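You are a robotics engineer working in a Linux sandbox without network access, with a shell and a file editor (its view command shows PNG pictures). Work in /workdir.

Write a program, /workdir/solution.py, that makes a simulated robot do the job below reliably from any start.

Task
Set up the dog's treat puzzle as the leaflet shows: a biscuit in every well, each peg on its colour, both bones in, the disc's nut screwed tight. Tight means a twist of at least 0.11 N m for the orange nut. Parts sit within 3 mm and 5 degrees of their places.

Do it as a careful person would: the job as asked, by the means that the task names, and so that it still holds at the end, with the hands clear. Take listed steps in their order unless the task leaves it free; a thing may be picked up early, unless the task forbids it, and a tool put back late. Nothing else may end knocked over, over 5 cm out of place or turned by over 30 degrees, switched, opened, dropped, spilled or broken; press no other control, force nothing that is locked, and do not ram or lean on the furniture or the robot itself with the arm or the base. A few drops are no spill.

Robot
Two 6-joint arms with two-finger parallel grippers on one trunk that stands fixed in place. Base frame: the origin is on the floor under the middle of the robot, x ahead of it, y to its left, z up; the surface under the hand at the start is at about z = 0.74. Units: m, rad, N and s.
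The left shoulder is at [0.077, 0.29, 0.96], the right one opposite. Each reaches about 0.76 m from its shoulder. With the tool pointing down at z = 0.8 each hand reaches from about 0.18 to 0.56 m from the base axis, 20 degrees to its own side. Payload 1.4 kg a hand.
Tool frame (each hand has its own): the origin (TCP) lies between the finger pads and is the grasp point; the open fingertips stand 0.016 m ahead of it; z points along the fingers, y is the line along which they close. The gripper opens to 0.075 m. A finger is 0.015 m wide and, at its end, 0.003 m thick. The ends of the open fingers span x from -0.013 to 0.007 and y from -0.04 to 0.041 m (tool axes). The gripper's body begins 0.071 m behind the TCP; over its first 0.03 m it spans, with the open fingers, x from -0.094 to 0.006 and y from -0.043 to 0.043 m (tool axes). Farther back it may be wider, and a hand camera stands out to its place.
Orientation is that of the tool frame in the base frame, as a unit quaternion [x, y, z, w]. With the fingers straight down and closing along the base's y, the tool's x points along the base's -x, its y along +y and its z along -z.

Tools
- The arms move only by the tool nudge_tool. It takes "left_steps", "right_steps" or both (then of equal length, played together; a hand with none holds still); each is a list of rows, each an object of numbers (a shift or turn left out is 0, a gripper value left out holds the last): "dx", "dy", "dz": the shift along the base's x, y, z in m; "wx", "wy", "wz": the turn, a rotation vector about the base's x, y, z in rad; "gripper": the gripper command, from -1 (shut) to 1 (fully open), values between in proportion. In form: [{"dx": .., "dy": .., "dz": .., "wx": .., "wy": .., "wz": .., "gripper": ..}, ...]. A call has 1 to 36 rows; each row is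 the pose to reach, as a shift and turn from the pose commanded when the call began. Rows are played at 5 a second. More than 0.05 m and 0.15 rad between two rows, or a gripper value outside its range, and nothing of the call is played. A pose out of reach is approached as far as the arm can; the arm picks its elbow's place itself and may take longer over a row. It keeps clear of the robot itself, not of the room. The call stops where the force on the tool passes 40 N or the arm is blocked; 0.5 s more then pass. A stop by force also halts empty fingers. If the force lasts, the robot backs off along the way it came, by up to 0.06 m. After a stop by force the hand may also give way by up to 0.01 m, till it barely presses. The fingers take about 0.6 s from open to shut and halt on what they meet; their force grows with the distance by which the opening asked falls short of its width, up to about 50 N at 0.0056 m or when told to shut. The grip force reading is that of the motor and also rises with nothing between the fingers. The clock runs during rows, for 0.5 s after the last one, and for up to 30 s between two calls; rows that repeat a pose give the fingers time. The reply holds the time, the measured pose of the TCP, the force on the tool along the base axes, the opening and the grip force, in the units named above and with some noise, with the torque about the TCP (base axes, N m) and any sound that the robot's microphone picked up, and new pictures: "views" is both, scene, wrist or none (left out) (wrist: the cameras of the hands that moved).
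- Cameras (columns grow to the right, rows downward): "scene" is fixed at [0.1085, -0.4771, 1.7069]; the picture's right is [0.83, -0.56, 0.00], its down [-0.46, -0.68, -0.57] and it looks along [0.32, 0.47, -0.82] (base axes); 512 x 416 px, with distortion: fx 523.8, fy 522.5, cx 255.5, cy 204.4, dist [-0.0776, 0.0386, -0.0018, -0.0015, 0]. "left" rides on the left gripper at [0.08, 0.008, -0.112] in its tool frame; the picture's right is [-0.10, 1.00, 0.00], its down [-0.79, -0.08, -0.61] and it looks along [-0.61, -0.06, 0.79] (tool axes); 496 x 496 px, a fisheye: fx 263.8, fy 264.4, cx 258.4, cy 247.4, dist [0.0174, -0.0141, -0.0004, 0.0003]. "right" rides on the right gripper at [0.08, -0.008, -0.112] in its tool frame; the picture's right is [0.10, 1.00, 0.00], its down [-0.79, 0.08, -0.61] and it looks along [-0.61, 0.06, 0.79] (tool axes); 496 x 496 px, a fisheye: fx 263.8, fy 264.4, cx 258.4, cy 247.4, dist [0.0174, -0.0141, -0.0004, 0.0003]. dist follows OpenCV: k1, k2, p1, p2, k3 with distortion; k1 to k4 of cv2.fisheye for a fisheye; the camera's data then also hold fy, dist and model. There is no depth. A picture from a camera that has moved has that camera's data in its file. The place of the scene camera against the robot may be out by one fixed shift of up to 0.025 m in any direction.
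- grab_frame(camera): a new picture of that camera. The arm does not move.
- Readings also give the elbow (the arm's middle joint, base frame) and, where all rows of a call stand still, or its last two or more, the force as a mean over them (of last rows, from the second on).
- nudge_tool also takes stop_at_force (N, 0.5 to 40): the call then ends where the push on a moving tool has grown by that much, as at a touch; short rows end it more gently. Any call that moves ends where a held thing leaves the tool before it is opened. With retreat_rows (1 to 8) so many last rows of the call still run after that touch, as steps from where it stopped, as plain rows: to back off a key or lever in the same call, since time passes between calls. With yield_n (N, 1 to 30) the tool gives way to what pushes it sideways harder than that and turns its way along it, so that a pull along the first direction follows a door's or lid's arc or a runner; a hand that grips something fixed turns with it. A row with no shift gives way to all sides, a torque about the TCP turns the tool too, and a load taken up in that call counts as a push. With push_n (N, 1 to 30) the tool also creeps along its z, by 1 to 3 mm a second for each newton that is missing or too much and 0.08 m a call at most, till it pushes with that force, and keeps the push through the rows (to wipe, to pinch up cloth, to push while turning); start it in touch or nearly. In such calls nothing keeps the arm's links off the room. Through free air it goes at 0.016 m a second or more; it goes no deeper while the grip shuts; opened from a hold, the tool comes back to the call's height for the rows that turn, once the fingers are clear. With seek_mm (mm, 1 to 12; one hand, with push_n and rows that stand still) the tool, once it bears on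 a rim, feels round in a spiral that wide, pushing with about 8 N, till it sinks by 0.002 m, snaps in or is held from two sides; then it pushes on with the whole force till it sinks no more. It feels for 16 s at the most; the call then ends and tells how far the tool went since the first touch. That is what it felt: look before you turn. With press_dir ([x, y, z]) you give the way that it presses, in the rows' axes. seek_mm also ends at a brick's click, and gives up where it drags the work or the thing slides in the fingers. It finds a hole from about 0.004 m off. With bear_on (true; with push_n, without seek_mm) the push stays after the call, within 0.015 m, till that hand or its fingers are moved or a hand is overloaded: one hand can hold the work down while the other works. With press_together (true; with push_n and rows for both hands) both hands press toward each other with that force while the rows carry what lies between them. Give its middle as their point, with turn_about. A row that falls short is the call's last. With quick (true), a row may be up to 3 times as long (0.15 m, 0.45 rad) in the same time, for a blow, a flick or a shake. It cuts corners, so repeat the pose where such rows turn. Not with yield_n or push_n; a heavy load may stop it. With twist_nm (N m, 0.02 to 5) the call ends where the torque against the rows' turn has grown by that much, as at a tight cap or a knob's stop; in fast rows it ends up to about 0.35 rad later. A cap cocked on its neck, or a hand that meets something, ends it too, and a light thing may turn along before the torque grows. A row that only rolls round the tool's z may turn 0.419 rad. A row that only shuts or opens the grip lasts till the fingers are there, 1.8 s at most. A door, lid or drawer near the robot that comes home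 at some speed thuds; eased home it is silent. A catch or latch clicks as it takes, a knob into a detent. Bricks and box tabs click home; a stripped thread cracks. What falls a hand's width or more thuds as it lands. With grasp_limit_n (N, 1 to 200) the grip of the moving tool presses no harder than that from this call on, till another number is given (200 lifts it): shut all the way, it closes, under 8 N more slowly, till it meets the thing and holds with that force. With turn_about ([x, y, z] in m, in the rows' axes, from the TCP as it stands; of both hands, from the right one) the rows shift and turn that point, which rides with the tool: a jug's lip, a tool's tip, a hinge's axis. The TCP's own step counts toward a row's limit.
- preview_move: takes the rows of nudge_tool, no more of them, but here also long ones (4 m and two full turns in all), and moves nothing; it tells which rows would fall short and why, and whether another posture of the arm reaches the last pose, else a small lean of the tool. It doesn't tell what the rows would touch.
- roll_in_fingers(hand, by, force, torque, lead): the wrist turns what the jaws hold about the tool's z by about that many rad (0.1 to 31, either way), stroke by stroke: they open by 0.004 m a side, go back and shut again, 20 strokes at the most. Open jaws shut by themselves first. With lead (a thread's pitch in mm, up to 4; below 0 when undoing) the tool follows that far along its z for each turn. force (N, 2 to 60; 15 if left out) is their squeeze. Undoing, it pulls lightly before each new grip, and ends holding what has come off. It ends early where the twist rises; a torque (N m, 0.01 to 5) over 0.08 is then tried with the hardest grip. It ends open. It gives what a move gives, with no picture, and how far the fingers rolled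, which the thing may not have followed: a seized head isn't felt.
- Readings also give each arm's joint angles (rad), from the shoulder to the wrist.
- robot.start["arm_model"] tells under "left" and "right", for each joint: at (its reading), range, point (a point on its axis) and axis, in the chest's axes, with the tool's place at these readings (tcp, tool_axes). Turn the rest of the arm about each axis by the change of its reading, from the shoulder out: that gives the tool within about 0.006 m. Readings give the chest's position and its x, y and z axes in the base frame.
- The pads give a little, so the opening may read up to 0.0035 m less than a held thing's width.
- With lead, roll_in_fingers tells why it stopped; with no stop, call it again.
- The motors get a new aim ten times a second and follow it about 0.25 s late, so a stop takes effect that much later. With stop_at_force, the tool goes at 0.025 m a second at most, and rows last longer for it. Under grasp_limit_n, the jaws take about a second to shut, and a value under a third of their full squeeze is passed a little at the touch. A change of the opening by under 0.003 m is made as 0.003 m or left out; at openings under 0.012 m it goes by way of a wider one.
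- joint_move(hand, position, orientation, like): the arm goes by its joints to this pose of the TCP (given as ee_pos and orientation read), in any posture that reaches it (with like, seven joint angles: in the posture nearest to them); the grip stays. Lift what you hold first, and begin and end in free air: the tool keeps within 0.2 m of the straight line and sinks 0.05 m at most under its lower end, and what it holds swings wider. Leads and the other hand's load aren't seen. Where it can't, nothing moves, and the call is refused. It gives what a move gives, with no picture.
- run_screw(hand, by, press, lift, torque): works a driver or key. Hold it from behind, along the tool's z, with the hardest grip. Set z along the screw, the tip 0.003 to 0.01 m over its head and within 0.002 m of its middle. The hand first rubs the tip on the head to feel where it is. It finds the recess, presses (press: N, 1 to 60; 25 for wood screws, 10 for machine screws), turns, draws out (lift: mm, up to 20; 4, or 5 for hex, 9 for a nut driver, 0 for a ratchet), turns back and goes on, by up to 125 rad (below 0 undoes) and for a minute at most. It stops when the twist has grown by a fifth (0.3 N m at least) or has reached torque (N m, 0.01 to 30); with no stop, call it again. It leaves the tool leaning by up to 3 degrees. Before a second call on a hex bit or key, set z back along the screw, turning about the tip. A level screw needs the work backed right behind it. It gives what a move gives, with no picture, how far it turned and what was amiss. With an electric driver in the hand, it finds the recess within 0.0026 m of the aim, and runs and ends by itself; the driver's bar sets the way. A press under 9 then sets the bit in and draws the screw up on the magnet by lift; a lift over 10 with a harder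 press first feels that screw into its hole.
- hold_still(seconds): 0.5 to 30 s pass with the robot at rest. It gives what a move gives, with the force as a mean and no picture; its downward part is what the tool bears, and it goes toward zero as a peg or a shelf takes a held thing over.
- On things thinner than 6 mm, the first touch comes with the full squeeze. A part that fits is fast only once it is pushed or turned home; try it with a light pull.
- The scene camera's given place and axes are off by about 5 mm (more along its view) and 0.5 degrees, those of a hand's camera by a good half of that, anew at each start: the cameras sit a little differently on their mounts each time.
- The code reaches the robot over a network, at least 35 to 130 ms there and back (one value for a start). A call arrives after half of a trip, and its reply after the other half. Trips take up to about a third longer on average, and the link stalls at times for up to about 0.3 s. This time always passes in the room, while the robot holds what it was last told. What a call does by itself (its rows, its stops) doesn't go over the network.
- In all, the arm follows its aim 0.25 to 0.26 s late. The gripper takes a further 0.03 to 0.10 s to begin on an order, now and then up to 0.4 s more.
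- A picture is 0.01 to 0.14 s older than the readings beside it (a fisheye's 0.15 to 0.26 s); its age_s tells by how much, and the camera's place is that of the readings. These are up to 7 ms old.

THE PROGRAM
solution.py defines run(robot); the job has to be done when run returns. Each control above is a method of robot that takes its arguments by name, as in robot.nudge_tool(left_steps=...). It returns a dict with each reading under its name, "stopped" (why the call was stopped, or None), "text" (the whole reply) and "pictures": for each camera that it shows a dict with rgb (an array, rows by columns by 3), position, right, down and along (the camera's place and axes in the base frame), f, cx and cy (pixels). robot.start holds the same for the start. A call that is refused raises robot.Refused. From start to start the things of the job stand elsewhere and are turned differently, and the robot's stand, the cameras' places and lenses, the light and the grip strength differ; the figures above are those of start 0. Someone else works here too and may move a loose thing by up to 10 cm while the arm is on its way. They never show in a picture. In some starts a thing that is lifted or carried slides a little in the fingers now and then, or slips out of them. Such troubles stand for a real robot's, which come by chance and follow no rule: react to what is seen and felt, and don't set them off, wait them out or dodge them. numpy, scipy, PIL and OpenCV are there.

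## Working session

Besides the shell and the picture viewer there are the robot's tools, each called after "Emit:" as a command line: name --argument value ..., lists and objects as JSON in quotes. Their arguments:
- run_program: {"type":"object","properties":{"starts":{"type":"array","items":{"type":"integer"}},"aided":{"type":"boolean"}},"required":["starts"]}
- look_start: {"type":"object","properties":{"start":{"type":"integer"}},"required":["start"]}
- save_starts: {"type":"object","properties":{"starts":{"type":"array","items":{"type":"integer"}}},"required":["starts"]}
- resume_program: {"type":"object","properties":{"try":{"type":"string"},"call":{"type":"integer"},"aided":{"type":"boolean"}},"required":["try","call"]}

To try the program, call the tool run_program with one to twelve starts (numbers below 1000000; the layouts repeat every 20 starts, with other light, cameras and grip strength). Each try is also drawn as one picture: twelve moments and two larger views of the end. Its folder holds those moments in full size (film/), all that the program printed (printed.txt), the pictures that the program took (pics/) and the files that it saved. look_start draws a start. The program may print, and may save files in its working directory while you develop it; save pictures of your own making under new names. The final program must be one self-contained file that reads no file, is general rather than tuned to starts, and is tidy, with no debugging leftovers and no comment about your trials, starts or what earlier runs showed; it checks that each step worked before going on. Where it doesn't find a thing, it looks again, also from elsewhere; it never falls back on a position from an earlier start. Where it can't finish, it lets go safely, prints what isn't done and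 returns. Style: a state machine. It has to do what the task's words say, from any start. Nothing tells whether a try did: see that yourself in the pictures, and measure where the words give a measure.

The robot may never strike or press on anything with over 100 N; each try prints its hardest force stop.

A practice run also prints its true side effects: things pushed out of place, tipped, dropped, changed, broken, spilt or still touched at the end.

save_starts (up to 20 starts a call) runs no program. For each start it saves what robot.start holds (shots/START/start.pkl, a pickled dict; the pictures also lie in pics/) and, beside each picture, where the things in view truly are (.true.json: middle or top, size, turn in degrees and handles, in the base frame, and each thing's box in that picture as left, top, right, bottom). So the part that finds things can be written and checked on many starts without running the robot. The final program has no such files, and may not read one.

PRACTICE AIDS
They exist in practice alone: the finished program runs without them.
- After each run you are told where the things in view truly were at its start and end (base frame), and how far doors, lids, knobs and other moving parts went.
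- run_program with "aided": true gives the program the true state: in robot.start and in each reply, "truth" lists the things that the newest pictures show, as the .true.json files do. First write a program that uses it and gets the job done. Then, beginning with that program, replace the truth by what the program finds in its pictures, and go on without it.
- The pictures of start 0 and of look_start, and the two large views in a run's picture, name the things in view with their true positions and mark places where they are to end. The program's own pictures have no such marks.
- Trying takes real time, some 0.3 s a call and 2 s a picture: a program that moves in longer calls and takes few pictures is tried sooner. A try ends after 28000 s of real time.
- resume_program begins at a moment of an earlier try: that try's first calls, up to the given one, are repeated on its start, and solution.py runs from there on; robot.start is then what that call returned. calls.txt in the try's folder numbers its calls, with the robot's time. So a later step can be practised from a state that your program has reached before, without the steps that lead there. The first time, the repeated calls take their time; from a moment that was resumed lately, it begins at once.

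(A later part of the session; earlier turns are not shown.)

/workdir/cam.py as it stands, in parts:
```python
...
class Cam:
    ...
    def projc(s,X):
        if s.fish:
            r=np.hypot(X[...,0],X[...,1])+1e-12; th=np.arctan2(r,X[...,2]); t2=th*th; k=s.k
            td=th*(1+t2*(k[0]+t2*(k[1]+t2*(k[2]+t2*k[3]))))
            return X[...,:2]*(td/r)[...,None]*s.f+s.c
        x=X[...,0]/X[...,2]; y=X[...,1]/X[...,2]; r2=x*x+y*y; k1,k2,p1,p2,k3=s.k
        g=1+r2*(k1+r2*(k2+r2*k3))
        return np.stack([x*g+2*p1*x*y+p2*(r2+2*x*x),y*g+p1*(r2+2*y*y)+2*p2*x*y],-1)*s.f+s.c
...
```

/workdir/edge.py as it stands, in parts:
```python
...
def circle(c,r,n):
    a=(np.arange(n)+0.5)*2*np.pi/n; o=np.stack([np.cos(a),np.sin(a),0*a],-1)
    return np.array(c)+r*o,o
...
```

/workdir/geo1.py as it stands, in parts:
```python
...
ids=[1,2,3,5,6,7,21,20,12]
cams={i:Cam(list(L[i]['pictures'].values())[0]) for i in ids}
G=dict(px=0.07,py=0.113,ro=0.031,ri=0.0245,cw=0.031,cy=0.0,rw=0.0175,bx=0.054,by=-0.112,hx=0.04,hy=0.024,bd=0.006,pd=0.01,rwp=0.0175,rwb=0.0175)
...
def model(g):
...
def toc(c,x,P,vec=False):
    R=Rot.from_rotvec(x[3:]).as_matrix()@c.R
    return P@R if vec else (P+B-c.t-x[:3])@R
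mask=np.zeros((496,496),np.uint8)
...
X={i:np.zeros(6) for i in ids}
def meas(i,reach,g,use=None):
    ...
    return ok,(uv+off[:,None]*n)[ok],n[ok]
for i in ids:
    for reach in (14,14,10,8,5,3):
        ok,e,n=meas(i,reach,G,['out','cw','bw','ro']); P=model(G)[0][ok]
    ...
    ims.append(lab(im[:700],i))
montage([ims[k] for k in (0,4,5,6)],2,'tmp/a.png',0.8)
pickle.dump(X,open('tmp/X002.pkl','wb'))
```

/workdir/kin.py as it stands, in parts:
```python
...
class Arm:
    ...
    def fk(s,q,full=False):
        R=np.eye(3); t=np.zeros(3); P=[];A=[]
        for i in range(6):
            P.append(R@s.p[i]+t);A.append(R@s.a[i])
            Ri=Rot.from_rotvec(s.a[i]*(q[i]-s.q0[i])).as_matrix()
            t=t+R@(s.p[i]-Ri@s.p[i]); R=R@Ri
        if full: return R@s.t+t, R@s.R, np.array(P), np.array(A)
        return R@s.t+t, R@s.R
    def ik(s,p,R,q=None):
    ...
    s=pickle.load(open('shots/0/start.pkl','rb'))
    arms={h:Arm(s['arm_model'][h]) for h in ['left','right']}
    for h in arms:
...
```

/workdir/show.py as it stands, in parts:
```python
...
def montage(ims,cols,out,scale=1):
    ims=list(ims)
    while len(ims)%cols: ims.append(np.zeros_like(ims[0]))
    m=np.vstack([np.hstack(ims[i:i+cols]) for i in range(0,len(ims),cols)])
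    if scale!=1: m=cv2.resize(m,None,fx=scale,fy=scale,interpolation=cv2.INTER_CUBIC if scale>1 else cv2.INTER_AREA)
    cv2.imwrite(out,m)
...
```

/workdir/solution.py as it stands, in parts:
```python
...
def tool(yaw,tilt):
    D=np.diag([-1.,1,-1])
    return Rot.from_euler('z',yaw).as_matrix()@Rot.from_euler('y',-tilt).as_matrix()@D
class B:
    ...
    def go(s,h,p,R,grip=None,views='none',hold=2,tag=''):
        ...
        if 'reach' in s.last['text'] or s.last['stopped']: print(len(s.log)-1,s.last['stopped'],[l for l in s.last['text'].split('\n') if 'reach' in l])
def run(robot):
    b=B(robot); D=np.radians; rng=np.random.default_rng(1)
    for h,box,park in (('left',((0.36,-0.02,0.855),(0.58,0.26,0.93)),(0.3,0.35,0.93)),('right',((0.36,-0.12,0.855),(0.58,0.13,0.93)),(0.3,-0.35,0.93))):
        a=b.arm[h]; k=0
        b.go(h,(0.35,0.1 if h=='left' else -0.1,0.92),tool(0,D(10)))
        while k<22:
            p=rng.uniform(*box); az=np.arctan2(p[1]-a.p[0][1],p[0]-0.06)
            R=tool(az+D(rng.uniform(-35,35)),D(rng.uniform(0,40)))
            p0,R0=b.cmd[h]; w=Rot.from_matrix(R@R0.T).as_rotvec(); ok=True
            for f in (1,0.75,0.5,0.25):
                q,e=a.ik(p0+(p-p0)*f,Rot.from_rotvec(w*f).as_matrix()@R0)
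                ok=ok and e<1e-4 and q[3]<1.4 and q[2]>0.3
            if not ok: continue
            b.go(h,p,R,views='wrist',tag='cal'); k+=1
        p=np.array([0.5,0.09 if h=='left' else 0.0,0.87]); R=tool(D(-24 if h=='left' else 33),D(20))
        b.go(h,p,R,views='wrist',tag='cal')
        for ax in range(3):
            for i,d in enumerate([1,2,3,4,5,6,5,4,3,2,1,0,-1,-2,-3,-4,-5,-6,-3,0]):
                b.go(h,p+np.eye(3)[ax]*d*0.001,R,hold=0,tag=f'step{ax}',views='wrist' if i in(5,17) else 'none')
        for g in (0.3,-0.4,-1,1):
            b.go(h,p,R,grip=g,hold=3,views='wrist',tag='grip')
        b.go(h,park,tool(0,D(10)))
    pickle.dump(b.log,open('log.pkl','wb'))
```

```bash
cd /workdir; cat > geo2.py <<'EOF'
import sys
src=open('geo1.py').read()
exec(src[:src.index('for i in ids:\n    for reach')])
G=dict(px=0.068,py=0.110,ro=0.0314,ri=0.02425,cw=0.030,cy=0.0,rw=0.0176,bx=0.052,by=-0.110,hx=0.04,hy=0.024,bd=0.006,pd=0.006,rwp=0.0176,rwb=0.0176)
P0=model(G)[0]; maskL=mask.copy(); maskR=np.roll(mask[:,::-1],10,1)
out={}
for s in range(4):
    L=pickle.load(open(f'runs/003_start{s}/log.pkl','rb'))
    for h in ('left','right'):
        prev=None; hist=[]
        for j,l in enumerate(L):
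            if l.get('hand')!=h or not l.get('pictures') or l['tag']=='grip': continue
            i=1; mask=maskL if h=='left' else maskR
            cams[i]=Cam(l['pictures'][h]); best=None
            rng=np.random.default_rng(0)
            for trial in range(25):
                X[i]=(np.median(hist,0) if hist else np.zeros(6))+(trial>0)*rng.normal(size=6)*[.004,.004,.004,.02,.02,.02]
                for reach in (14,10,6,3,2):
                    ok,e,n=meas(i,reach,G,['out','cw','bw','ro'] if reach>3 else ['out','cw','bw','ro','rec']); P=P0[ok]
                    r=least_squares(lambda x:np.r_[((cams[i].projc(toc(cams[i],x,P))-e)*n).sum(1),x*30],X[i],loss='cauchy',f_scale=reach/5,max_nfev=15); X[i]=r.x
                q=(abs(r.fun)<0.5).mean()
                if best is None or q>best[0]: best=(q,X[i].copy(),ok.sum(),r.jac.T@r.jac)
                if q>0.85: break
            if best[0]>0.8: hist.append(best[1])
            c=cams[i]; out[s,j]=dict(h=h,q=best[0],n=best[2],H=best[3],t=c.t+best[1][:3],R=Rot.from_rotvec(best[1][3:]).as_matrix()@c.R,t0=c.t,R0=c.R,x=best[1],l={k:v for k,v in l.items() if k!='pictures'})
        print(s,h,len(hist),np.mean(hist,0)*[1e3,1e3,1e3,57,57,57],np.std(hist,0)*[1e3,1e3,1e3,57,57,57])
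pickle.dump(out,open('tmp/cal003.pkl','wb'))
EOF
time python3 geo2.py
cat > fr.py <<'EOF'
from kin import *
for s in range(4):
    L=pickle.load(open(f'runs/003_start{s}/log.pkl','rb'))
    for h in ('left','right'):
        a=Arm(L[0]['arm_model'][h]); E=[];DQ=[];prev=None;FK=[]
        for l in L:
            if l.get('hand')!=h: continue
            q=np.array(l[h+'_joint angles'])[[0,1,3,4,5,6]]
            qc,e=a.ik(*l['cmd'],q)
            FK.append(a.fk(q)[0]-l[h+'_ee_pos'])
            if l['tag']=='cal' and prev is not None: E.append(q-qc); DQ.append(qc-prev)
            if s==0 and h=='left' and l['tag'].startswith('step') and l['tag']!='step1': print(l['tag'],np.round((l['cmd'][0]-[0.5,0.09,0.87])*1000),np.round((np.array(l[h+'_ee_pos'])-[0.5,0.09,0.87])*1000,1),np.round((q-qc)*1000),l[h+'_ft_force'])
            prev=qc
        E=np.array(E)*1000;DQ=np.array(DQ)
        print(s,h,'fk',np.std(FK,0)*1000,[ (round(np.median(E[DQ[:,j]>0.02,j]),1),round(np.median(E[DQ[:,j]<-0.02,j]),1),round(np.std(E[DQ[:,j]>0.02,j]),1)) for j in range(6)].__repr__().replace('np.float64',''))
EOF
python3 fr.py
```

```text
0 left 29 [ 3.3934 -1.3299 -0.2637  0.1881  1.8994  2.2062] [2.0145 1.4339 0.93   0.4471 0.4011 0.2776]
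0 right 27 [  3.7406 -10.9304   3.11    -1.75     1.9488   0.6163] [2.3551 1.8747 1.8435 0.4547 0.2104 0.1199]
1 left 29 [-0.5866  2.5852  3.419   2.6185  0.4631 -1.2521] [1.3049 1.7674 1.8012 0.4132 0.3917 0.2758]
1 right 28 [-1.4313 -3.3164  2.074  -1.0565  1.1897  0.3949] [1.0151 2.479  1.4547 0.381  0.1089 0.1195]
2 left 29 [2.3708 0.215  1.3958 1.1432 0.3731 1.1193] [0.8802 1.0279 0.5941 0.2174 0.2205 0.1481]
2 right 28 [  7.9004 -10.7963  -0.9004  -0.7647   1.2626   3.0047] [2.8847 2.1436 1.0255 0.5877 0.3599 0.125 ]
3 left 29 [ 1.873   0.7425 -1.0472 -1.6607 -0.0759  1.1639] [1.3347 1.4151 1.3439 0.1627 0.2734 0.3515]
3 right 29 [-4.8475  8.4733 -1.2898 -1.4325 -1.8174 -2.1839] [1.7964 1.3775 2.012  0.4127 0.2903 0.2319]
step0 [1. 0. 0.] [-0.5 -1.6  2.5] [ 5. -9.  7. -2.  7.  6.] [-2.2, 0.6, 0.1]
step0 [2. 0. 0.] [ 1.3 -2.1  2.3] [ 6. -5. -1.  2.  8.  7.] [-3.3, 0.0, 0.3]
step0 [3. 0. 0.] [ 1.8 -2.1  2.4] [ 7. -5. -0.  3.  8.  8.] [-1.2, -0.2, -0.1]
step0 [4. 0. 0.] [ 2.9 -1.1  2.4] [ 5. -8.  2.  1.  8.  6.] [-2.4, -0.3, -0.7]
step0 [5. 0. 0.] [ 4.3 -1.2  2. ] [ 5. -5.  1.  2.  9.  7.] [-4.2, 2.5, -0.8]
step0 [6. 0. 0.] [ 5.8 -0.1  2.4] [ 2. -7.  2.  1.  7.  4.] [-1.9, 1.1, -1.4]
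step0 [5. 0. 0.] [ 5.8 -0.2  2.6] [ 1. -3. -5.  4.  7.  3.] [-0.6, 0.1, 0.2]
step0 [4. 0. 0.] [4.8 0.5 1.1] [ 1.  1. -6.  5.  6.  2.] [1.0, -0.5, -0.2]
step0 [3. 0. 0.] [ 2.6  0.7 -1.3] [-0.  5. -5.  6.  6.  1.] [0.6, 0.2, 0.2]
step0 [2. 0. 0.] [ 2.6  0.7 -1.4] [ -1.   9. -12.   9.   6.   0.] [1.4, -0.3, -0.5]
step0 [1. 0. 0.] [ 0.3  1.1 -3.7] [-0. 11. -7.  9.  5. -1.] [2.1, -1.2, 0.1]
step0 [0. 0. 0.] [-0.9  1.7 -3. ] [-1. 10. -8. 12.  5. -2.] [1.5, -0.6, 0.5]
step0 [-1.  0.  0.] [-1.3  2.  -3.8] [ -2.  14. -10.  11.   5.  -2.] [1.5, -0.2, 0.1]
step0 [-2.  0.  0.] [-1.6  2.  -3.4] [ -3.  15. -15.  14.   4.  -3.] [2.1, -1.0, 0.0]
step0 [-3.  0.  0.] [-3.3  1.9 -3. ] [ -2.  12. -11.  13.   4.  -2.] [1.2, -1.1, 0.2]
step0 [-4.  0.  0.] [-4.3  2.4 -2.7] [-3. 11. -7. 10.  4. -3.] [3.8, -2.7, 0.7]
step0 [-5.  0.  0.] [-5.1  1.9 -3.8] [ -2.  13. -11.  10.   5.  -2.] [6.7, -2.1, -0.1]
step0 [-6.  0.  0.] [-5.1  2.  -4. ] [ -3.  17. -17.  13.   3.  -3.] [2.6, -0.7, -0.4]
step0 [-3.  0.  0.] [-4.   1.8 -2.7] [ 0.  7. -0.  6.  4. -0.] [-1.5, 1.0, -0.3]
step0 [0. 0. 0.] [2.1 0.9 3.4] [-3. -4. -8.  5.  5.  0.] [2.6, -1.1, 0.2]
step2 [0. 0. 1.] [-0.6 -0.3 -1. ] [ 3.  8. -5.  4.  3.  4.] [2.8, -1.7, 0.3]
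step2 [0. 0. 2.] [-0.7 -0.4 -1. ] [ 3.  9. -5.  5.  5.  4.] [-0.6, 0.3, -1.6]
step2 [0. 0. 3.] [-0.5 -0.4 -0.7] [ 3. 10. -4.  1.  5.  4.] [-0.9, 0.5, 0.5]
step2 [0. 0. 4.] [-0.2 -0.5  0.5] [ 3. 10. -4.  3.  5.  4.] [-0.7, 0.5, -0.7]
step2 [0. 0. 5.] [-0.4 -0.3  0.8] [ 3. 11. -3.  1.  5.  4.] [-0.3, -0.7, 0.1]
step2 [0. 0. 6.] [-0.8 -0.6  1.2] [ 3. 13. -4.  3.  5.  4.] [-5.9, 2.0, -1.4]
step2 [0. 0. 5.] [-0.4 -0.1  2. ] [ 3. 11. -7.  6.  3.  4.] [2.4, -0.6, -0.1]
step2 [0. 0. 4.] [-1.  -0.1  1.2] [ 3. 10. -8.  8.  5.  4.] [0.7, -1.3, -0.1]
step2 [0. 0. 3.] [-0.9  0.2  1. ] [  3.  10. -11.  11.   5.   4.] [0.8, -0.5, -0.1]
step2 [0. 0. 2.] [-1.8  0.1 -0.9] [ 3.  7. -3.  8.  5.  4.] [2.3, -0.4, 0.0]
step2 [0. 0. 1.] [-1.5  0.3 -1.3] [ 3.  8. -5.  9.  5.  2.] [2.2, -1.3, 1.3]
step2 [0. 0. 0.] [-1.5 -0.1 -1.6] [ 3.  7. -7. 10.  5.  4.] [1.1, -1.1, 0.6]
step2 [ 0.  0. -1.] [-1.4  0.2 -1.6] [  3.   7. -10.  13.   5.   2.] [1.3, -0.8, -0.3]
step2 [ 0.  0. -2.] [-0.7  0.  -2.1] [  3.   6. -10.  13.   5.   2.] [0.9, -1.2, -0.3]
step2 [ 0.  0. -3.] [-0.7  0.  -2. ] [  3.   5. -13.  16.   5.   2.] [0.3, -1.5, -0.4]
step2 [ 0.  0. -4.] [-0.1 -0.3 -2. ] [  1.   4. -16.  15.   3.   2.] [1.9, -1.5, 0.9]
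step2 [ 0.  0. -5.] [ 0.3 -0.7 -3. ] [  3.   3. -13.  13.   5.   2.] [0.6, 0.3, -0.4]
step2 [ 0.  0. -6.] [-0.7  0.1 -5.5] [ 1.  2. -7. 10.  3.  2.] [0.8, -0.2, -0.3]
step2 [ 0.  0. -3.] [-1.  -0.1 -5.3] [3. 5. 1. 1. 5. 2.] [0.8, -0.8, 0.9]
step2 [0. 0. 0.] [-2.   0.5 -4.7] [ 3.  5.  6. -1.  5.  2.] [-0.9, -0.3, -0.7]
0 left fk [0.2904 0.2997 0.3198] [((-1.3), (3.7), (1.4)), ((-12.2), (4.3), (6.8)), ((-0.4), (14.3), (9.5)), ((-8.3), (3.9), (10.3)), ((-4.4), (6.6), (1.7)), ((-1.1), (3.6), (1.9))]
0 right fk [0.2867 0.3392 0.3443] [((-2.2), (2.2), (3.1)), ((-7.5), (9.4), (10.1)), ((-3.4), (10.2), (17.9)), ((-11.6), (1.5), (12.2)), ((-4.1), (3.2), (2.5)), ((-2.1), (1.3), (3.6))]
1 left fk [0.2563 0.3045 0.346 ] [((-1.0), (2.3), (3.1)), ((-6.1), (8.2), (7.2)), ((-3.8), (0.7), (4.9)), ((-7.8), (4.7), (5.7)), ((-4.7), (5.9), (2.3)), ((-1.2), (7.2), (3.2))]
1 right fk [0.2635 0.3113 0.3465] [((-0.4), (2.6), (3.6)), ((0.2), (6.8), (12.0)), ((-3.1), (-7.6), (5.7)), ((1.4), (8.9), (11.7)), ((-4.0), (5.3), (1.4)), ((-2.9), (7.1), (3.4))]
2 left fk [0.2697 0.3322 0.369 ] [((0.6), (1.5), (2.5)), ((-3.1), (8.3), (4.0)), ((-4.0), (-1.7), (4.0)), ((0.7), (4.8), (5.2)), ((-3.3), (5.1), (2.7)), ((-2.9), (5.5), (2.8))]
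2 right fk [0.2967 0.2911 0.3518] [((-3.3), (1.1), (2.0)), ((-10.3), (8.6), (22.3)), ((-6.3), (9.4), (8.0)), ((-10.3), (3.8), (22.9)), ((-4.2), (5.4), (3.4)), ((-4.3), (3.1), (2.6))]
3 left fk [0.269  0.2808 0.3337] [((-3.5), (1.7), (1.7)), ((-7.7), (5.4), (2.2)), ((0.4), (6.4), (4.6)), ((-3.9), (0.8), (4.3)), ((-5.5), (2.2), (1.6)), ((-4.5), (2.4), (2.6))]
3 right fk [0.247  0.3219 0.3628] [((-2.5), (1.2), (1.3)), ((-7.3), (8.2), (6.4)), ((-3.2), (5.2), (3.6)), ((-5.0), (3.2), (9.1)), ((-5.7), (3.6), (2.4)), ((-5.2), (2.6), (2.4))]
real	0m22.807s
user	0m22.645s
sys	0m0.320s
```

```bash
cd /workdir; cat > errm.py <<'EOF'
from kin import *
D=pickle.load(open('tmp/cal003.pkl','rb'))
for s in range(4):
    st=pickle.load(open(f'shots/{s}/start.pkl','rb'))
    for h in ('left','right'):
        a=Arm(st['arm_model'][h]); A=[];Y=[];ex=[];tags=[];F=[]
        for (s_,j),d in D.items():
            if s_!=s or d['h']!=h or d['q']<0.8 or d['n']<250: continue
            q=np.array(d['l'][h+'_joint angles'])[[0,1,3,4,5,6]]
            p,R,P,Ax=a.fk(q,True); t=d['t0']
            J=np.vstack([np.cross(Ax,t-P).T,Ax.T])
            M=np.block([[R,np.zeros((3,3))],[np.zeros((3,3)),R]])
            com=[(P[1]+P[2])/2,(P[2]+P[3])/2,P[4],P[5]+0.04*R[:,2]]; m=[1.47,0.98,0.87,0.7]
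            tau=np.array([sum(np.dot(Ax[k],np.cross(c-P[k],[0,0,-9.81*mm])) for i,(c,mm) in enumerate(zip(com,m)) if i>=min(k-1,3)) for k in range(6)])
            qc,e=a.ik(*d['l']['cmd'],q)
            W=np.zeros((6,1)); W[2]=1
            A.append((J,M,J*tau,J*np.tanh((qc-q)/0.002),W,J*q,J*np.sin(q),J*np.cos(q)));Y.append(d['x']);tags.append(d['l']['tag']);F.append(tau)
        Y=np.array(Y); w=np.array([1,1,1,.2,.2,.2])
        for name,use in (('off',[0,1,4]),('+grav',[0,1,2,4]),('+back',[0,1,2,3,4]),('+grav+lin',[0,1,2,4,5]),('all',[0,1,2,3,4,5])):
            X=np.array([np.hstack([r[k] for k in use]) for r in A]); Xw=(X*w[:,None]).reshape(-1,X.shape[2]); yw=(Y*w).ravel()
            pr=np.concatenate([[np.full(6,.02),np.r_[[.003]*3,[.005]*3],np.full(6,.01),np.full(6,.005),[.003],np.full(6,.02)][k] for k in use])
            c=np.linalg.solve(Xw.T@Xw+np.diag((0.0002/pr)**2),Xw.T@yw); r=Y-X@c
            print(s,h,f'{name:10s}',np.round(r.std(0)*[1e3,1e3,1e3,57,57,57],2), np.round(c*1000,1) if name in('+back',) else '')
EOF
python3 errm.py
```

```text
0 left off        [0.65 1.71 1.18 0.19 0.13 0.18] 
0 left +grav      [0.58 1.63 0.85 0.19 0.14 0.2 ] 
0 left +back      [0.55 1.23 0.84 0.16 0.15 0.14] [ -8.7  24.  -85.   21.9   6.3  28.7  -5.1  -0.3   2.    7.    6.8  -4.6   0.   -0.9  14.   -7.6 -47.3   0.   -3.8  -0.8  -2.1  -0.9  -3.   -0.5   3. ]
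0 left +grav+lin  [0.64 1.1  0.84 0.2  0.14 0.25] 
0 left all        [0.58 0.84 0.81 0.16 0.14 0.2 ] 
0 right off        [0.81 1.94 1.18 0.19 0.15 0.14] 
0 right +grav      [0.8  1.96 0.78 0.21 0.15 0.14] 
0 right +back      [0.74 1.67 0.72 0.21 0.15 0.12] [-15.8  50.4 -79.8  17.5   0.6 -28.4   0.   -1.7  -6.9  -5.2   6.1   1.5   0.   -1.7  12.8  -4.5  -8.2  -0.   -3.3   0.    0.8   0.8  -0.3  -0.7   6. ]
0 right +grav+lin  [0.72 1.22 0.89 0.18 0.14 0.21] 
0 right all        [0.68 1.04 0.83 0.18 0.14 0.2 ] 
1 left off        [0.99 1.54 1.35 0.2  0.13 0.15] 
1 left +grav      [0.91 1.45 0.94 0.2  0.16 0.18] 
1 left +back      [0.83 1.39 0.79 0.16 0.16 0.16] [  5.3  32.3 -95.6   8.9  29.9 -27.    0.6  -1.1  -2.4   1.8   5.1   2.9   0.   -1.3  16.4  -7.2 -39.8  -0.   -1.5  -1.6   0.6   0.4  -3.    1.    7.6]
1 left +grav+lin  [0.62 0.86 0.92 0.2  0.14 0.25] 
1 left all        [0.53 0.73 0.8  0.17 0.14 0.23] 
1 right off        [0.74 1.43 0.81 0.21 0.13 0.13] 
1 right +grav      [0.75 1.44 0.78 0.2  0.11 0.12] 
1 right +back      [0.68 1.31 0.79 0.2  0.11 0.1 ] [-10.4  22.9 -27.4  14.6   4.6 -15.7   0.3   4.5  -6.2  -8.9   0.4  -1.    0.   -0.2   3.1   2.8  12.5   0.   -2.1  -0.7  -0.6   0.6  -1.2   0.5   0.8]
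1 right +grav+lin  [0.61 0.88 0.64 0.17 0.11 0.17] 
1 right all        [0.42 0.7  0.66 0.16 0.11 0.15] 
2 left off        [0.58 1.1  0.66 0.13 0.07 0.14] 
2 left +grav      [0.56 1.05 0.47 0.13 0.09 0.14] 
2 left +back      [0.53 1.03 0.45 0.1  0.08 0.13] [ -0.2  13.9 -62.4  14.   13.6  10.5  -3.    1.4   0.9  -7.3  -2.4  -2.3   0.   -0.4   9.8  -2.2 -13.1   0.   -1.1  -0.4   0.5   0.1  -2.3   0.2   2.7]
2 left +grav+lin  [0.45 0.75 0.45 0.13 0.07 0.18] 
2 left all        [0.43 0.73 0.44 0.11 0.07 0.16] 
2 right off        [0.75 1.52 0.78 0.14 0.13 0.13] 
2 right +grav      [0.74 1.54 0.67 0.14 0.11 0.12] 
2 right +back      [0.59 1.21 0.6  0.14 0.11 0.13] [-13.3  23.8 -37.   15.6 -17.1 -60.3  -1.5  -2.2  -2.7  -8.9   1.5  -2.1   0.   -0.5   4.8   0.7   8.3   0.   -3.2  -0.7   0.2   0.5  -0.9  -0.3  -0.3]
2 right +grav+lin  [0.56 0.95 0.65 0.13 0.11 0.18] 
2 right all        [0.44 0.79 0.64 0.13 0.11 0.17] 
3 left off        [0.73 0.98 1.   0.21 0.09 0.15] 
3 left +grav      [0.55 0.91 0.78 0.19 0.14 0.14] 
3 left +back      [0.57 0.78 0.77 0.17 0.13 0.11] [-15.8 -30.1   0.4  -0.1 -33.6  12.3  -3.1  -1.    2.6  -9.8 -12.8  -1.7   0.    1.7   1.    6.2  23.   -0.   -1.7  -0.    0.2  -0.4  -2.2  -0.9  -3.2]
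3 left +grav+lin  [0.47 0.81 0.77 0.17 0.13 0.16] 
3 left all        [0.5  0.59 0.76 0.15 0.13 0.12] 
3 right off        [0.82 1.06 0.96 0.23 0.11 0.14] 
3 right +grav      [0.84 0.92 0.57 0.17 0.14 0.12] 
3 right +back      [0.58 0.67 0.56 0.17 0.13 0.1 ] [ 19.8 -29.5   6.1 -17.4  53.2  37.8  -1.    1.2   4.2   3.3  -2.7   3.1   0.    1.5   0.9   9.9  39.9   0.   -3.1  -0.   -0.5  -0.   -1.2   0.4   0.2]
3 right +grav+lin  [0.71 0.81 0.51 0.18 0.11 0.13] 
3 right all        [0.55 0.56 0.5  0.18 0.11 0.1 ] 
```

```bash
cd /workdir; cat > errm2.py <<'EOF'
from kin import *
D=pickle.load(open('tmp/cal003.pkl','rb'))
S={}
for s in range(4):
    L=pickle.load(open(f'runs/003_start{s}/log.pkl','rb')); st=L[0]
    for h in ('left','right'):
        a=Arm(st['arm_model'][h]); A=[];Y=[];pl={b:np.zeros(6) for b in (0.002,0.005)}; qp=a.q0
        for j,l in enumerate(L):
            if l.get('hand')!=h: continue
            q=np.array(l[h+'_joint angles'])[[0,1,3,4,5,6]]
            for b in pl: pl[b]=np.clip(pl[b]+q-qp,-b,b)
            qp=q
            d=D.get((s,j))
            if d is None or d['q']<0.8 or d['n']<250: continue
            p,R,P,Ax=a.fk(q,True); t=d['t0']
            J=np.vstack([np.cross(Ax,t-P).T,Ax.T])
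            M=np.block([[R,np.zeros((3,3))],[np.zeros((3,3)),R]])
            com=[(P[1]+P[2])/2,(P[2]+P[3])/2,P[4],P[5]+0.04*R[:,2]]; m=[1.47,0.98,0.87,0.7]
            tau=np.array([sum(np.dot(Ax[k],np.cross(c-P[k],[0,0,-9.81*mm])) for i,(c,mm) in enumerate(zip(com,m)) if i>=min(k-1,3)) for k in range(6)])
            W=np.vstack([np.eye(3),np.zeros((3,3))]); Wr=np.vstack([np.cross(np.eye(3),t-P[0]).T,np.eye(3)])
            A.append(dict(off=(J,.02),mt=(M[:,:3],.003),mr=(M[:,3:],.005),z=(W[:,2:],.003),grav=(J*tau,.005),play=(J*pl[.002]/.002,.005),play5=(J*pl[.005]/.005,.005),lin=(J*q,.02),w=(W,.005),wr=(Wr,.01),gs=(J*np.tanh(tau/0.2),.005)));Y.append(d['x'])
        S[s,h]=(A,np.array(Y))
w=np.array([1,1,1,.2,.2,.2])
for use in ([],['grav'],['grav','play'],['grav','play5'],['grav','lin'],['grav','w'],['grav','wr'],['grav','w','wr'],['grav','w','play'],['grav','w','wr','play'],['grav','w','wr','play','lin'],['grav','w','wr','play','gs']):
    use=['off','mt','mr','z']+use; Rr=[]; C=[]
    for k,(A,Y) in S.items():
        X=np.array([np.hstack([r[u][0] for u in use]) for r in A]); pr=np.concatenate([np.full(A[0][u][0].shape[1],A[0][u][1]) for u in use])
        for i in range(len(Y)):
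            m=np.arange(len(Y))!=i
            Xw=(X[m]*w[:,None]).reshape(-1,X.shape[2]); yw=(Y[m]*w).ravel()
            c=np.linalg.solve(Xw.T@Xw+np.diag((0.0004/pr)**2),Xw.T@yw); Rr.append(Y[i]-X[i]@c)
        C.append(c)
    print(use[4:],np.round(np.std(Rr,0)*[1e3,1e3,1e3,57,57,57],2))
    if use[4:]==['grav','w','wr','play']:
        with np.printoptions(precision=1,linewidth=250): print(np.array(C)*1000)
EOF
python3 errm2.py
```

```text
[] [0.89 1.58 1.09 0.21 0.13 0.15]
['grav'] [0.84 1.56 0.86 0.2  0.15 0.15]
['grav', 'play'] [0.63 1.1  0.87 0.2  0.15 0.14]
['grav', 'play5'] [0.65 1.09 0.88 0.2  0.15 0.14]
['grav', 'lin'] [0.71 1.06 0.91 0.2  0.15 0.22]
['grav', 'w'] [0.58 1.01 0.73 0.18 0.11 0.15]
['grav', 'wr'] [0.78 1.58 0.69 0.17 0.14 0.13]
['grav', 'w', 'wr'] [0.6  0.97 0.54 0.08 0.1  0.12]
['grav', 'w', 'play'] [0.4  0.51 0.74 0.18 0.1  0.11]
['grav', 'w', 'wr', 'play'] [0.39 0.45 0.49 0.08 0.09 0.07]
[[ -1.   10.5  -4.4  27.6  -4.2  41.7  -3.3  -0.2   2.3   1.7   0.   -2.5  -0.3   0.    0.7   1.7   2.7   2.3  -0.    8.3   2.   -0.8   0.5 -22.2   0.2  -2.6  -0.8  -0.3  -0.4  -1.2  -0.5]
 [ -4.8   0.8   5.6  34.1 -11.5 -13.7   2.2  -2.4  -5.6  -0.3   0.1  -0.1  -0.8   0.    1.1  -0.1   7.6   3.7  -0.   10.4  -0.1  -2.3  -1.6 -17.5  -1.2  -2.7  -1.5  -0.8   0.1  -0.9  -0.5]
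 [  4.9  12.6  -2.8  19.7  20.9 -23.3   1.9  -0.6  -3.6   0.7  -2.2   1.7   0.    0.    0.4   1.7   3.7   3.5   0.    7.5  -1.8   0.1   1.6 -20.6  -1.2  -2.2  -0.8  -0.4  -0.2  -1.4  -0.6]
 [ -2.8  -2.   11.4  23.   -7.7  -5.1   1.7   3.7  -4.8  -4.7  -0.9  -1.7  -1.1   0.    1.2  -2.2   8.5   6.1   0.    6.5  -0.4  -3.   -2.7 -16.   -0.7  -2.4  -0.5   0.1   0.4  -1.1  -0.1]
 [  1.9   6.1 -11.2  16.9   8.7  15.9  -2.3   1.6   0.3  -8.7  -4.6  -1.6  -0.2   0.    0.5   1.9   2.7   2.9  -0.    4.2   0.2  -0.5  -0.  -13.6  -0.5  -2.1  -0.6  -0.4  -0.2  -1.4  -0.8]
 [ -5.9   0.4   5.4  21.7 -27.9 -50.9   0.3  -2.8  -1.3  -5.   -0.3  -2.2  -1.    0.    0.6  -1.3   7.3   4.7   0.    6.   -0.5  -2.8  -4.9 -10.6  -1.5  -2.7  -0.6   0.2   0.3  -1.2  -0.7]
 [-11.5  12.3  -9.9 -10.8 -41.4  18.5  -4.4  -1.    2.5 -10.5  -4.7  -0.9  -0.    0.    0.5   1.8   0.9   3.1   0.   -3.    3.8  -0.    1.2 -19.6   2.9  -2.3  -0.3  -0.3  -0.6  -1.2  -0.4]
 [  7.5   4.9   0.6 -24.4  43.5  33.2  -2.1   0.7   1.2   0.9   5.8   1.9  -0.1   0.    0.8   0.6   5.4   4.9   0.   -4.3   1.7  -0.4   2.2 -18.9   1.9  -2.5  -0.9  -0.6  -0.   -1.   -0.6]]
['grav', 'w', 'wr', 'play', 'lin'] [0.38 0.46 0.49 0.08 0.09 0.07]
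['grav', 'w', 'wr', 'play', 'gs'] [0.38 0.44 0.48 0.07 0.09 0.07]
```

```bash
cd /workdir; python3 - <<'EOF'
s=open('solution.py').read()
s=s[:s.index('def run(robot)')]+'''
def run(robot):
    b=B(robot); D=np.radians; rng=np.random.default_rng(1)
    for p,y,t in (((0.40,0.36,0.83),12,20),((0.45,0.37,0.82),12,45),((0.43,0.33,0.81),25,45),((0.50,0.39,0.84),12,25),((0.60,0.40,0.82),12,30),((0.60,0.40,0.83),-10,40),((0.5,0.3,0.88),0,20),((0.53,0.085,0.85),-24,45),((0.40,0.02,0.90),-20,25),((0.36,-0.02,0.90),0,10)):
        b.go('left',p,tool(D(y),D(t)),views='wrist',tag='look')
    b.go('right',(0.36,-0.14,0.89),tool(D(90),D(35)),views='wrist',tag='look')
    b.go('left',(0.36,-0.02,0.90),tool(0,D(10)),grip=-0.45,hold=3)
    b.go('right',(0.36,-0.12,0.87),tool(D(90),D(45)),views='wrist',tag='look')
    b.go('right',(0.36,-0.25,0.89),tool(D(20),D(15)))
    for p,y,t in (((0.44,-0.2,0.82),15,40),((0.55,-0.22,0.85),7,20),((0.64,-0.23,0.82),12,35),((0.64,-0.29,0.81),0,35),((0.4,-0.25,0.88),0,10)):
        b.go('right',p,tool(D(y),D(t)),views='wrist',tag='look')
    for h,p,y,t in (('left',(0.53,0.085,0.87),-24,17),('right',(0.55,-0.2,0.85),12,25)):
        a=b.arm[h]
        b.go(h,p,tool(D(y),D(t)),tag='to'); q0=np.array(b.last[h+'_joint angles'])[[0,1,3,4,5,6]]
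        for k in range(110):
            q=np.array(b.last[h+'_joint angles'])[[0,1,3,4,5,6]]
            d=rng.uniform(0,1,6)*[.012,.028,.028,.025,.018,.018]*np.where(rng.uniform(-1,1,6)*0.03>q-q0,1,-1)
            b.go(h,*a.fk(q+d),hold=0,tag='step')
    pickle.dump(b.log,open('log.pkl','wb'))
'''
open('solution.py','w').write(s)
EOF
```

```text
(no output)
```

Emit:
run_program --starts '[2,5]'

```text
start 2: the program ran to its end; ended at 217 s after 241 calls; force stops 0; side effects: none; picture: runs/004_start2/film.png
truly, at the start (base frame, m): treat puzzle base middle [0.53, 0.085, 0.779], turned -90.0 degrees; dog biscuit middle [0.439, -0.2, 0.757], turned -166.0 degrees; dog biscuit middle [0.453, -0.254, 0.757], turned -126.0 degrees; dog biscuit middle [0.467, -0.309, 0.757], turned -86.0 degrees; dog biscuit middle [0.491, -0.19, 0.757], turned -46.0 degrees; dog biscuit middle [0.505, -0.244, 0.757], turned -6.0 degrees; dog biscuit middle [0.519, -0.298, 0.757], turned 34.0 degrees; dog biscuit middle [0.543, -0.18, 0.757], turned 74.0 degrees; dog biscuit middle [0.557, -0.234, 0.757], turned 114.0 degrees; dog biscuit middle [0.571, -0.288, 0.757], turned 154.0 degrees; red peg middle [0.462, 0.368, 0.769], turned -168.0 degrees; yellow peg middle [0.449, 0.433, 0.769], turned -168.0 degrees; blue peg middle [0.476, 0.303, 0.769], turned -168.0 degrees; bone lid middle [0.632, -0.147, 0.76], turned -76.0 degrees; bone lid middle [0.651, -0.219, 0.76], turned -76.0 degrees; green disc middle [0.609, 0.399, 0.761], turned -138.0 degrees
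truly, at the end (base frame, m): treat puzzle base middle [0.53, 0.085, 0.779], turned -90.0 degrees; dog biscuit middle [0.439, -0.2, 0.757], turned -166.0 degrees; dog biscuit middle [0.453, -0.254, 0.757], turned -126.0 degrees; dog biscuit middle [0.467, -0.309, 0.757], turned -86.0 degrees; dog biscuit middle [0.491, -0.19, 0.757], turned -46.0 degrees; dog biscuit middle [0.505, -0.244, 0.757], turned -6.0 degrees; dog biscuit middle [0.519, -0.298, 0.757], turned 34.0 degrees; dog biscuit middle [0.543, -0.18, 0.757], turned 74.0 degrees; dog biscuit middle [0.557, -0.234, 0.757], turned 114.0 degrees; dog biscuit middle [0.571, -0.288, 0.757], turned 154.0 degrees; red peg middle [0.462, 0.368, 0.769], turned -168.0 degrees; yellow peg middle [0.449, 0.433, 0.769], turned -168.0 degrees; blue peg middle [0.476, 0.303, 0.769], turned -168.0 degrees; bone lid middle [0.632, -0.147, 0.76], turned -76.0 degrees; bone lid middle [0.651, -0.219, 0.76], turned -76.0 degrees; green disc middle [0.609, 0.399, 0.761], turned -138.0 degrees

start 5: the program ran to its end; ended at 223 s after 241 calls; force stops 0; side effects: none; picture: runs/004_start5/film.png
truly, at the start (base frame, m): treat puzzle base middle [0.53, 0.085, 0.779], turned -90.0 degrees; dog biscuit middle [0.44, -0.196, 0.757], turned -167.0 degrees; dog biscuit middle [0.453, -0.25, 0.757], turned -127.0 degrees; dog biscuit middle [0.466, -0.305, 0.757], turned -87.0 degrees; dog biscuit middle [0.492, -0.186, 0.757], turned -47.0 degrees; dog biscuit middle [0.505, -0.241, 0.757], turned -7.0 degrees; dog biscuit middle [0.518, -0.295, 0.757], turned 33.0 degrees; dog biscuit middle [0.544, -0.177, 0.757], turned 73.0 degrees; dog biscuit middle [0.557, -0.231, 0.757], turned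 113.0 degrees; dog biscuit middle [0.57, -0.286, 0.757], turned 153.0 degrees; red peg middle [0.462, 0.368, 0.769], turned -168.0 degrees; yellow peg middle [0.449, 0.433, 0.769], turned -168.0 degrees; blue peg middle [0.476, 0.303, 0.769], turned -168.0 degrees; bone lid middle [0.634, -0.145, 0.76], turned -77.0 degrees; bone lid middle [0.651, -0.218, 0.76], turned -77.0 degrees; green disc middle [0.609, 0.399, 0.761], turned -138.0 degrees
truly, at the end (base frame, m): treat puzzle base middle [0.53, 0.085, 0.779], turned -90.0 degrees; dog biscuit middle [0.44, -0.196, 0.757], turned -167.0 degrees; dog biscuit middle [0.453, -0.25, 0.757], turned -127.0 degrees; dog biscuit middle [0.466, -0.305, 0.757], turned -87.0 degrees; dog biscuit middle [0.492, -0.186, 0.757], turned -47.0 degrees; dog biscuit middle [0.505, -0.241, 0.757], turned -7.0 degrees; dog biscuit middle [0.518, -0.295, 0.757], turned 33.0 degrees; dog biscuit middle [0.544, -0.177, 0.757], turned 73.0 degrees; dog biscuit middle [0.557, -0.231, 0.757], turned 113.0 degrees; dog biscuit middle [0.57, -0.286, 0.757], turned 153.0 degrees; red peg middle [0.462, 0.368, 0.769], turned -168.0 degrees; yellow peg middle [0.449, 0.433, 0.769], turned -168.0 degrees; blue peg middle [0.481, 0.296, 0.769], turned -166.0 degrees; bone lid middle [0.634, -0.145, 0.76], turned -77.0 degrees; bone lid middle [0.651, -0.218, 0.76], turned -77.0 degrees; green disc middle [0.609, 0.399, 0.761], turned -138.0 degrees
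```

```bash
cd /workdir; cat > fr2.py <<'EOF'
from kin import *; from show import *
rows=[]
for s in (2,5):
    L=pickle.load(open(f'runs/004_start{s}/log.pkl','rb'))
    for h in ('left','right'):
        a=Arm(L[0]['arm_model'][h]); P=[]
        for l0,l in zip(L,L[1:]):
            if l.get('hand')!=h or l['tag']!='step': continue
            q0,q=[np.array(x[h+'_joint angles'])[[0,1,3,4,5,6]] for x in (l0,l)]
            qc,e=a.ik(*l['cmd'],q); P.append((qc-q0,q-q0))
        P=np.array(P)*1000; row=[]
        for j in range(6):
            im=np.full((240,240,3),255,np.uint8)
            for g in range(-30,31,10): cv2.line(im,(120+4*g,0),(120+4*g,240),(210,210,210)); cv2.line(im,(0,120+4*g),(240,120+4*g),(210,210,210))
            cv2.line(im,(0,240),(240,0),(255,200,200))
            for x,y in P[:,:,j]: cv2.circle(im,(int(120+4*x),int(120-4*y)),2,(0,0,200),-1)
            cv2.putText(im,f'{s}{h} j{j+1}',(4,15),0,0.5,(0,0,0)); rows.append(im)
montage(rows,6,'tmp/a.png')
L=pickle.load(open(f'runs/004_start5/log.pkl','rb'))
montage([lab(list(L[i]['pictures'].values())[0]['rgb'][:330,:,::-1],i) for i in (2,3,6,8,11,13,15,17,18)],3,'tmp/b.png')
EOF
python3 fr2.py; cat runs/004_start5/printed.txt | cut -c1-200
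```

```text
(no output)
```

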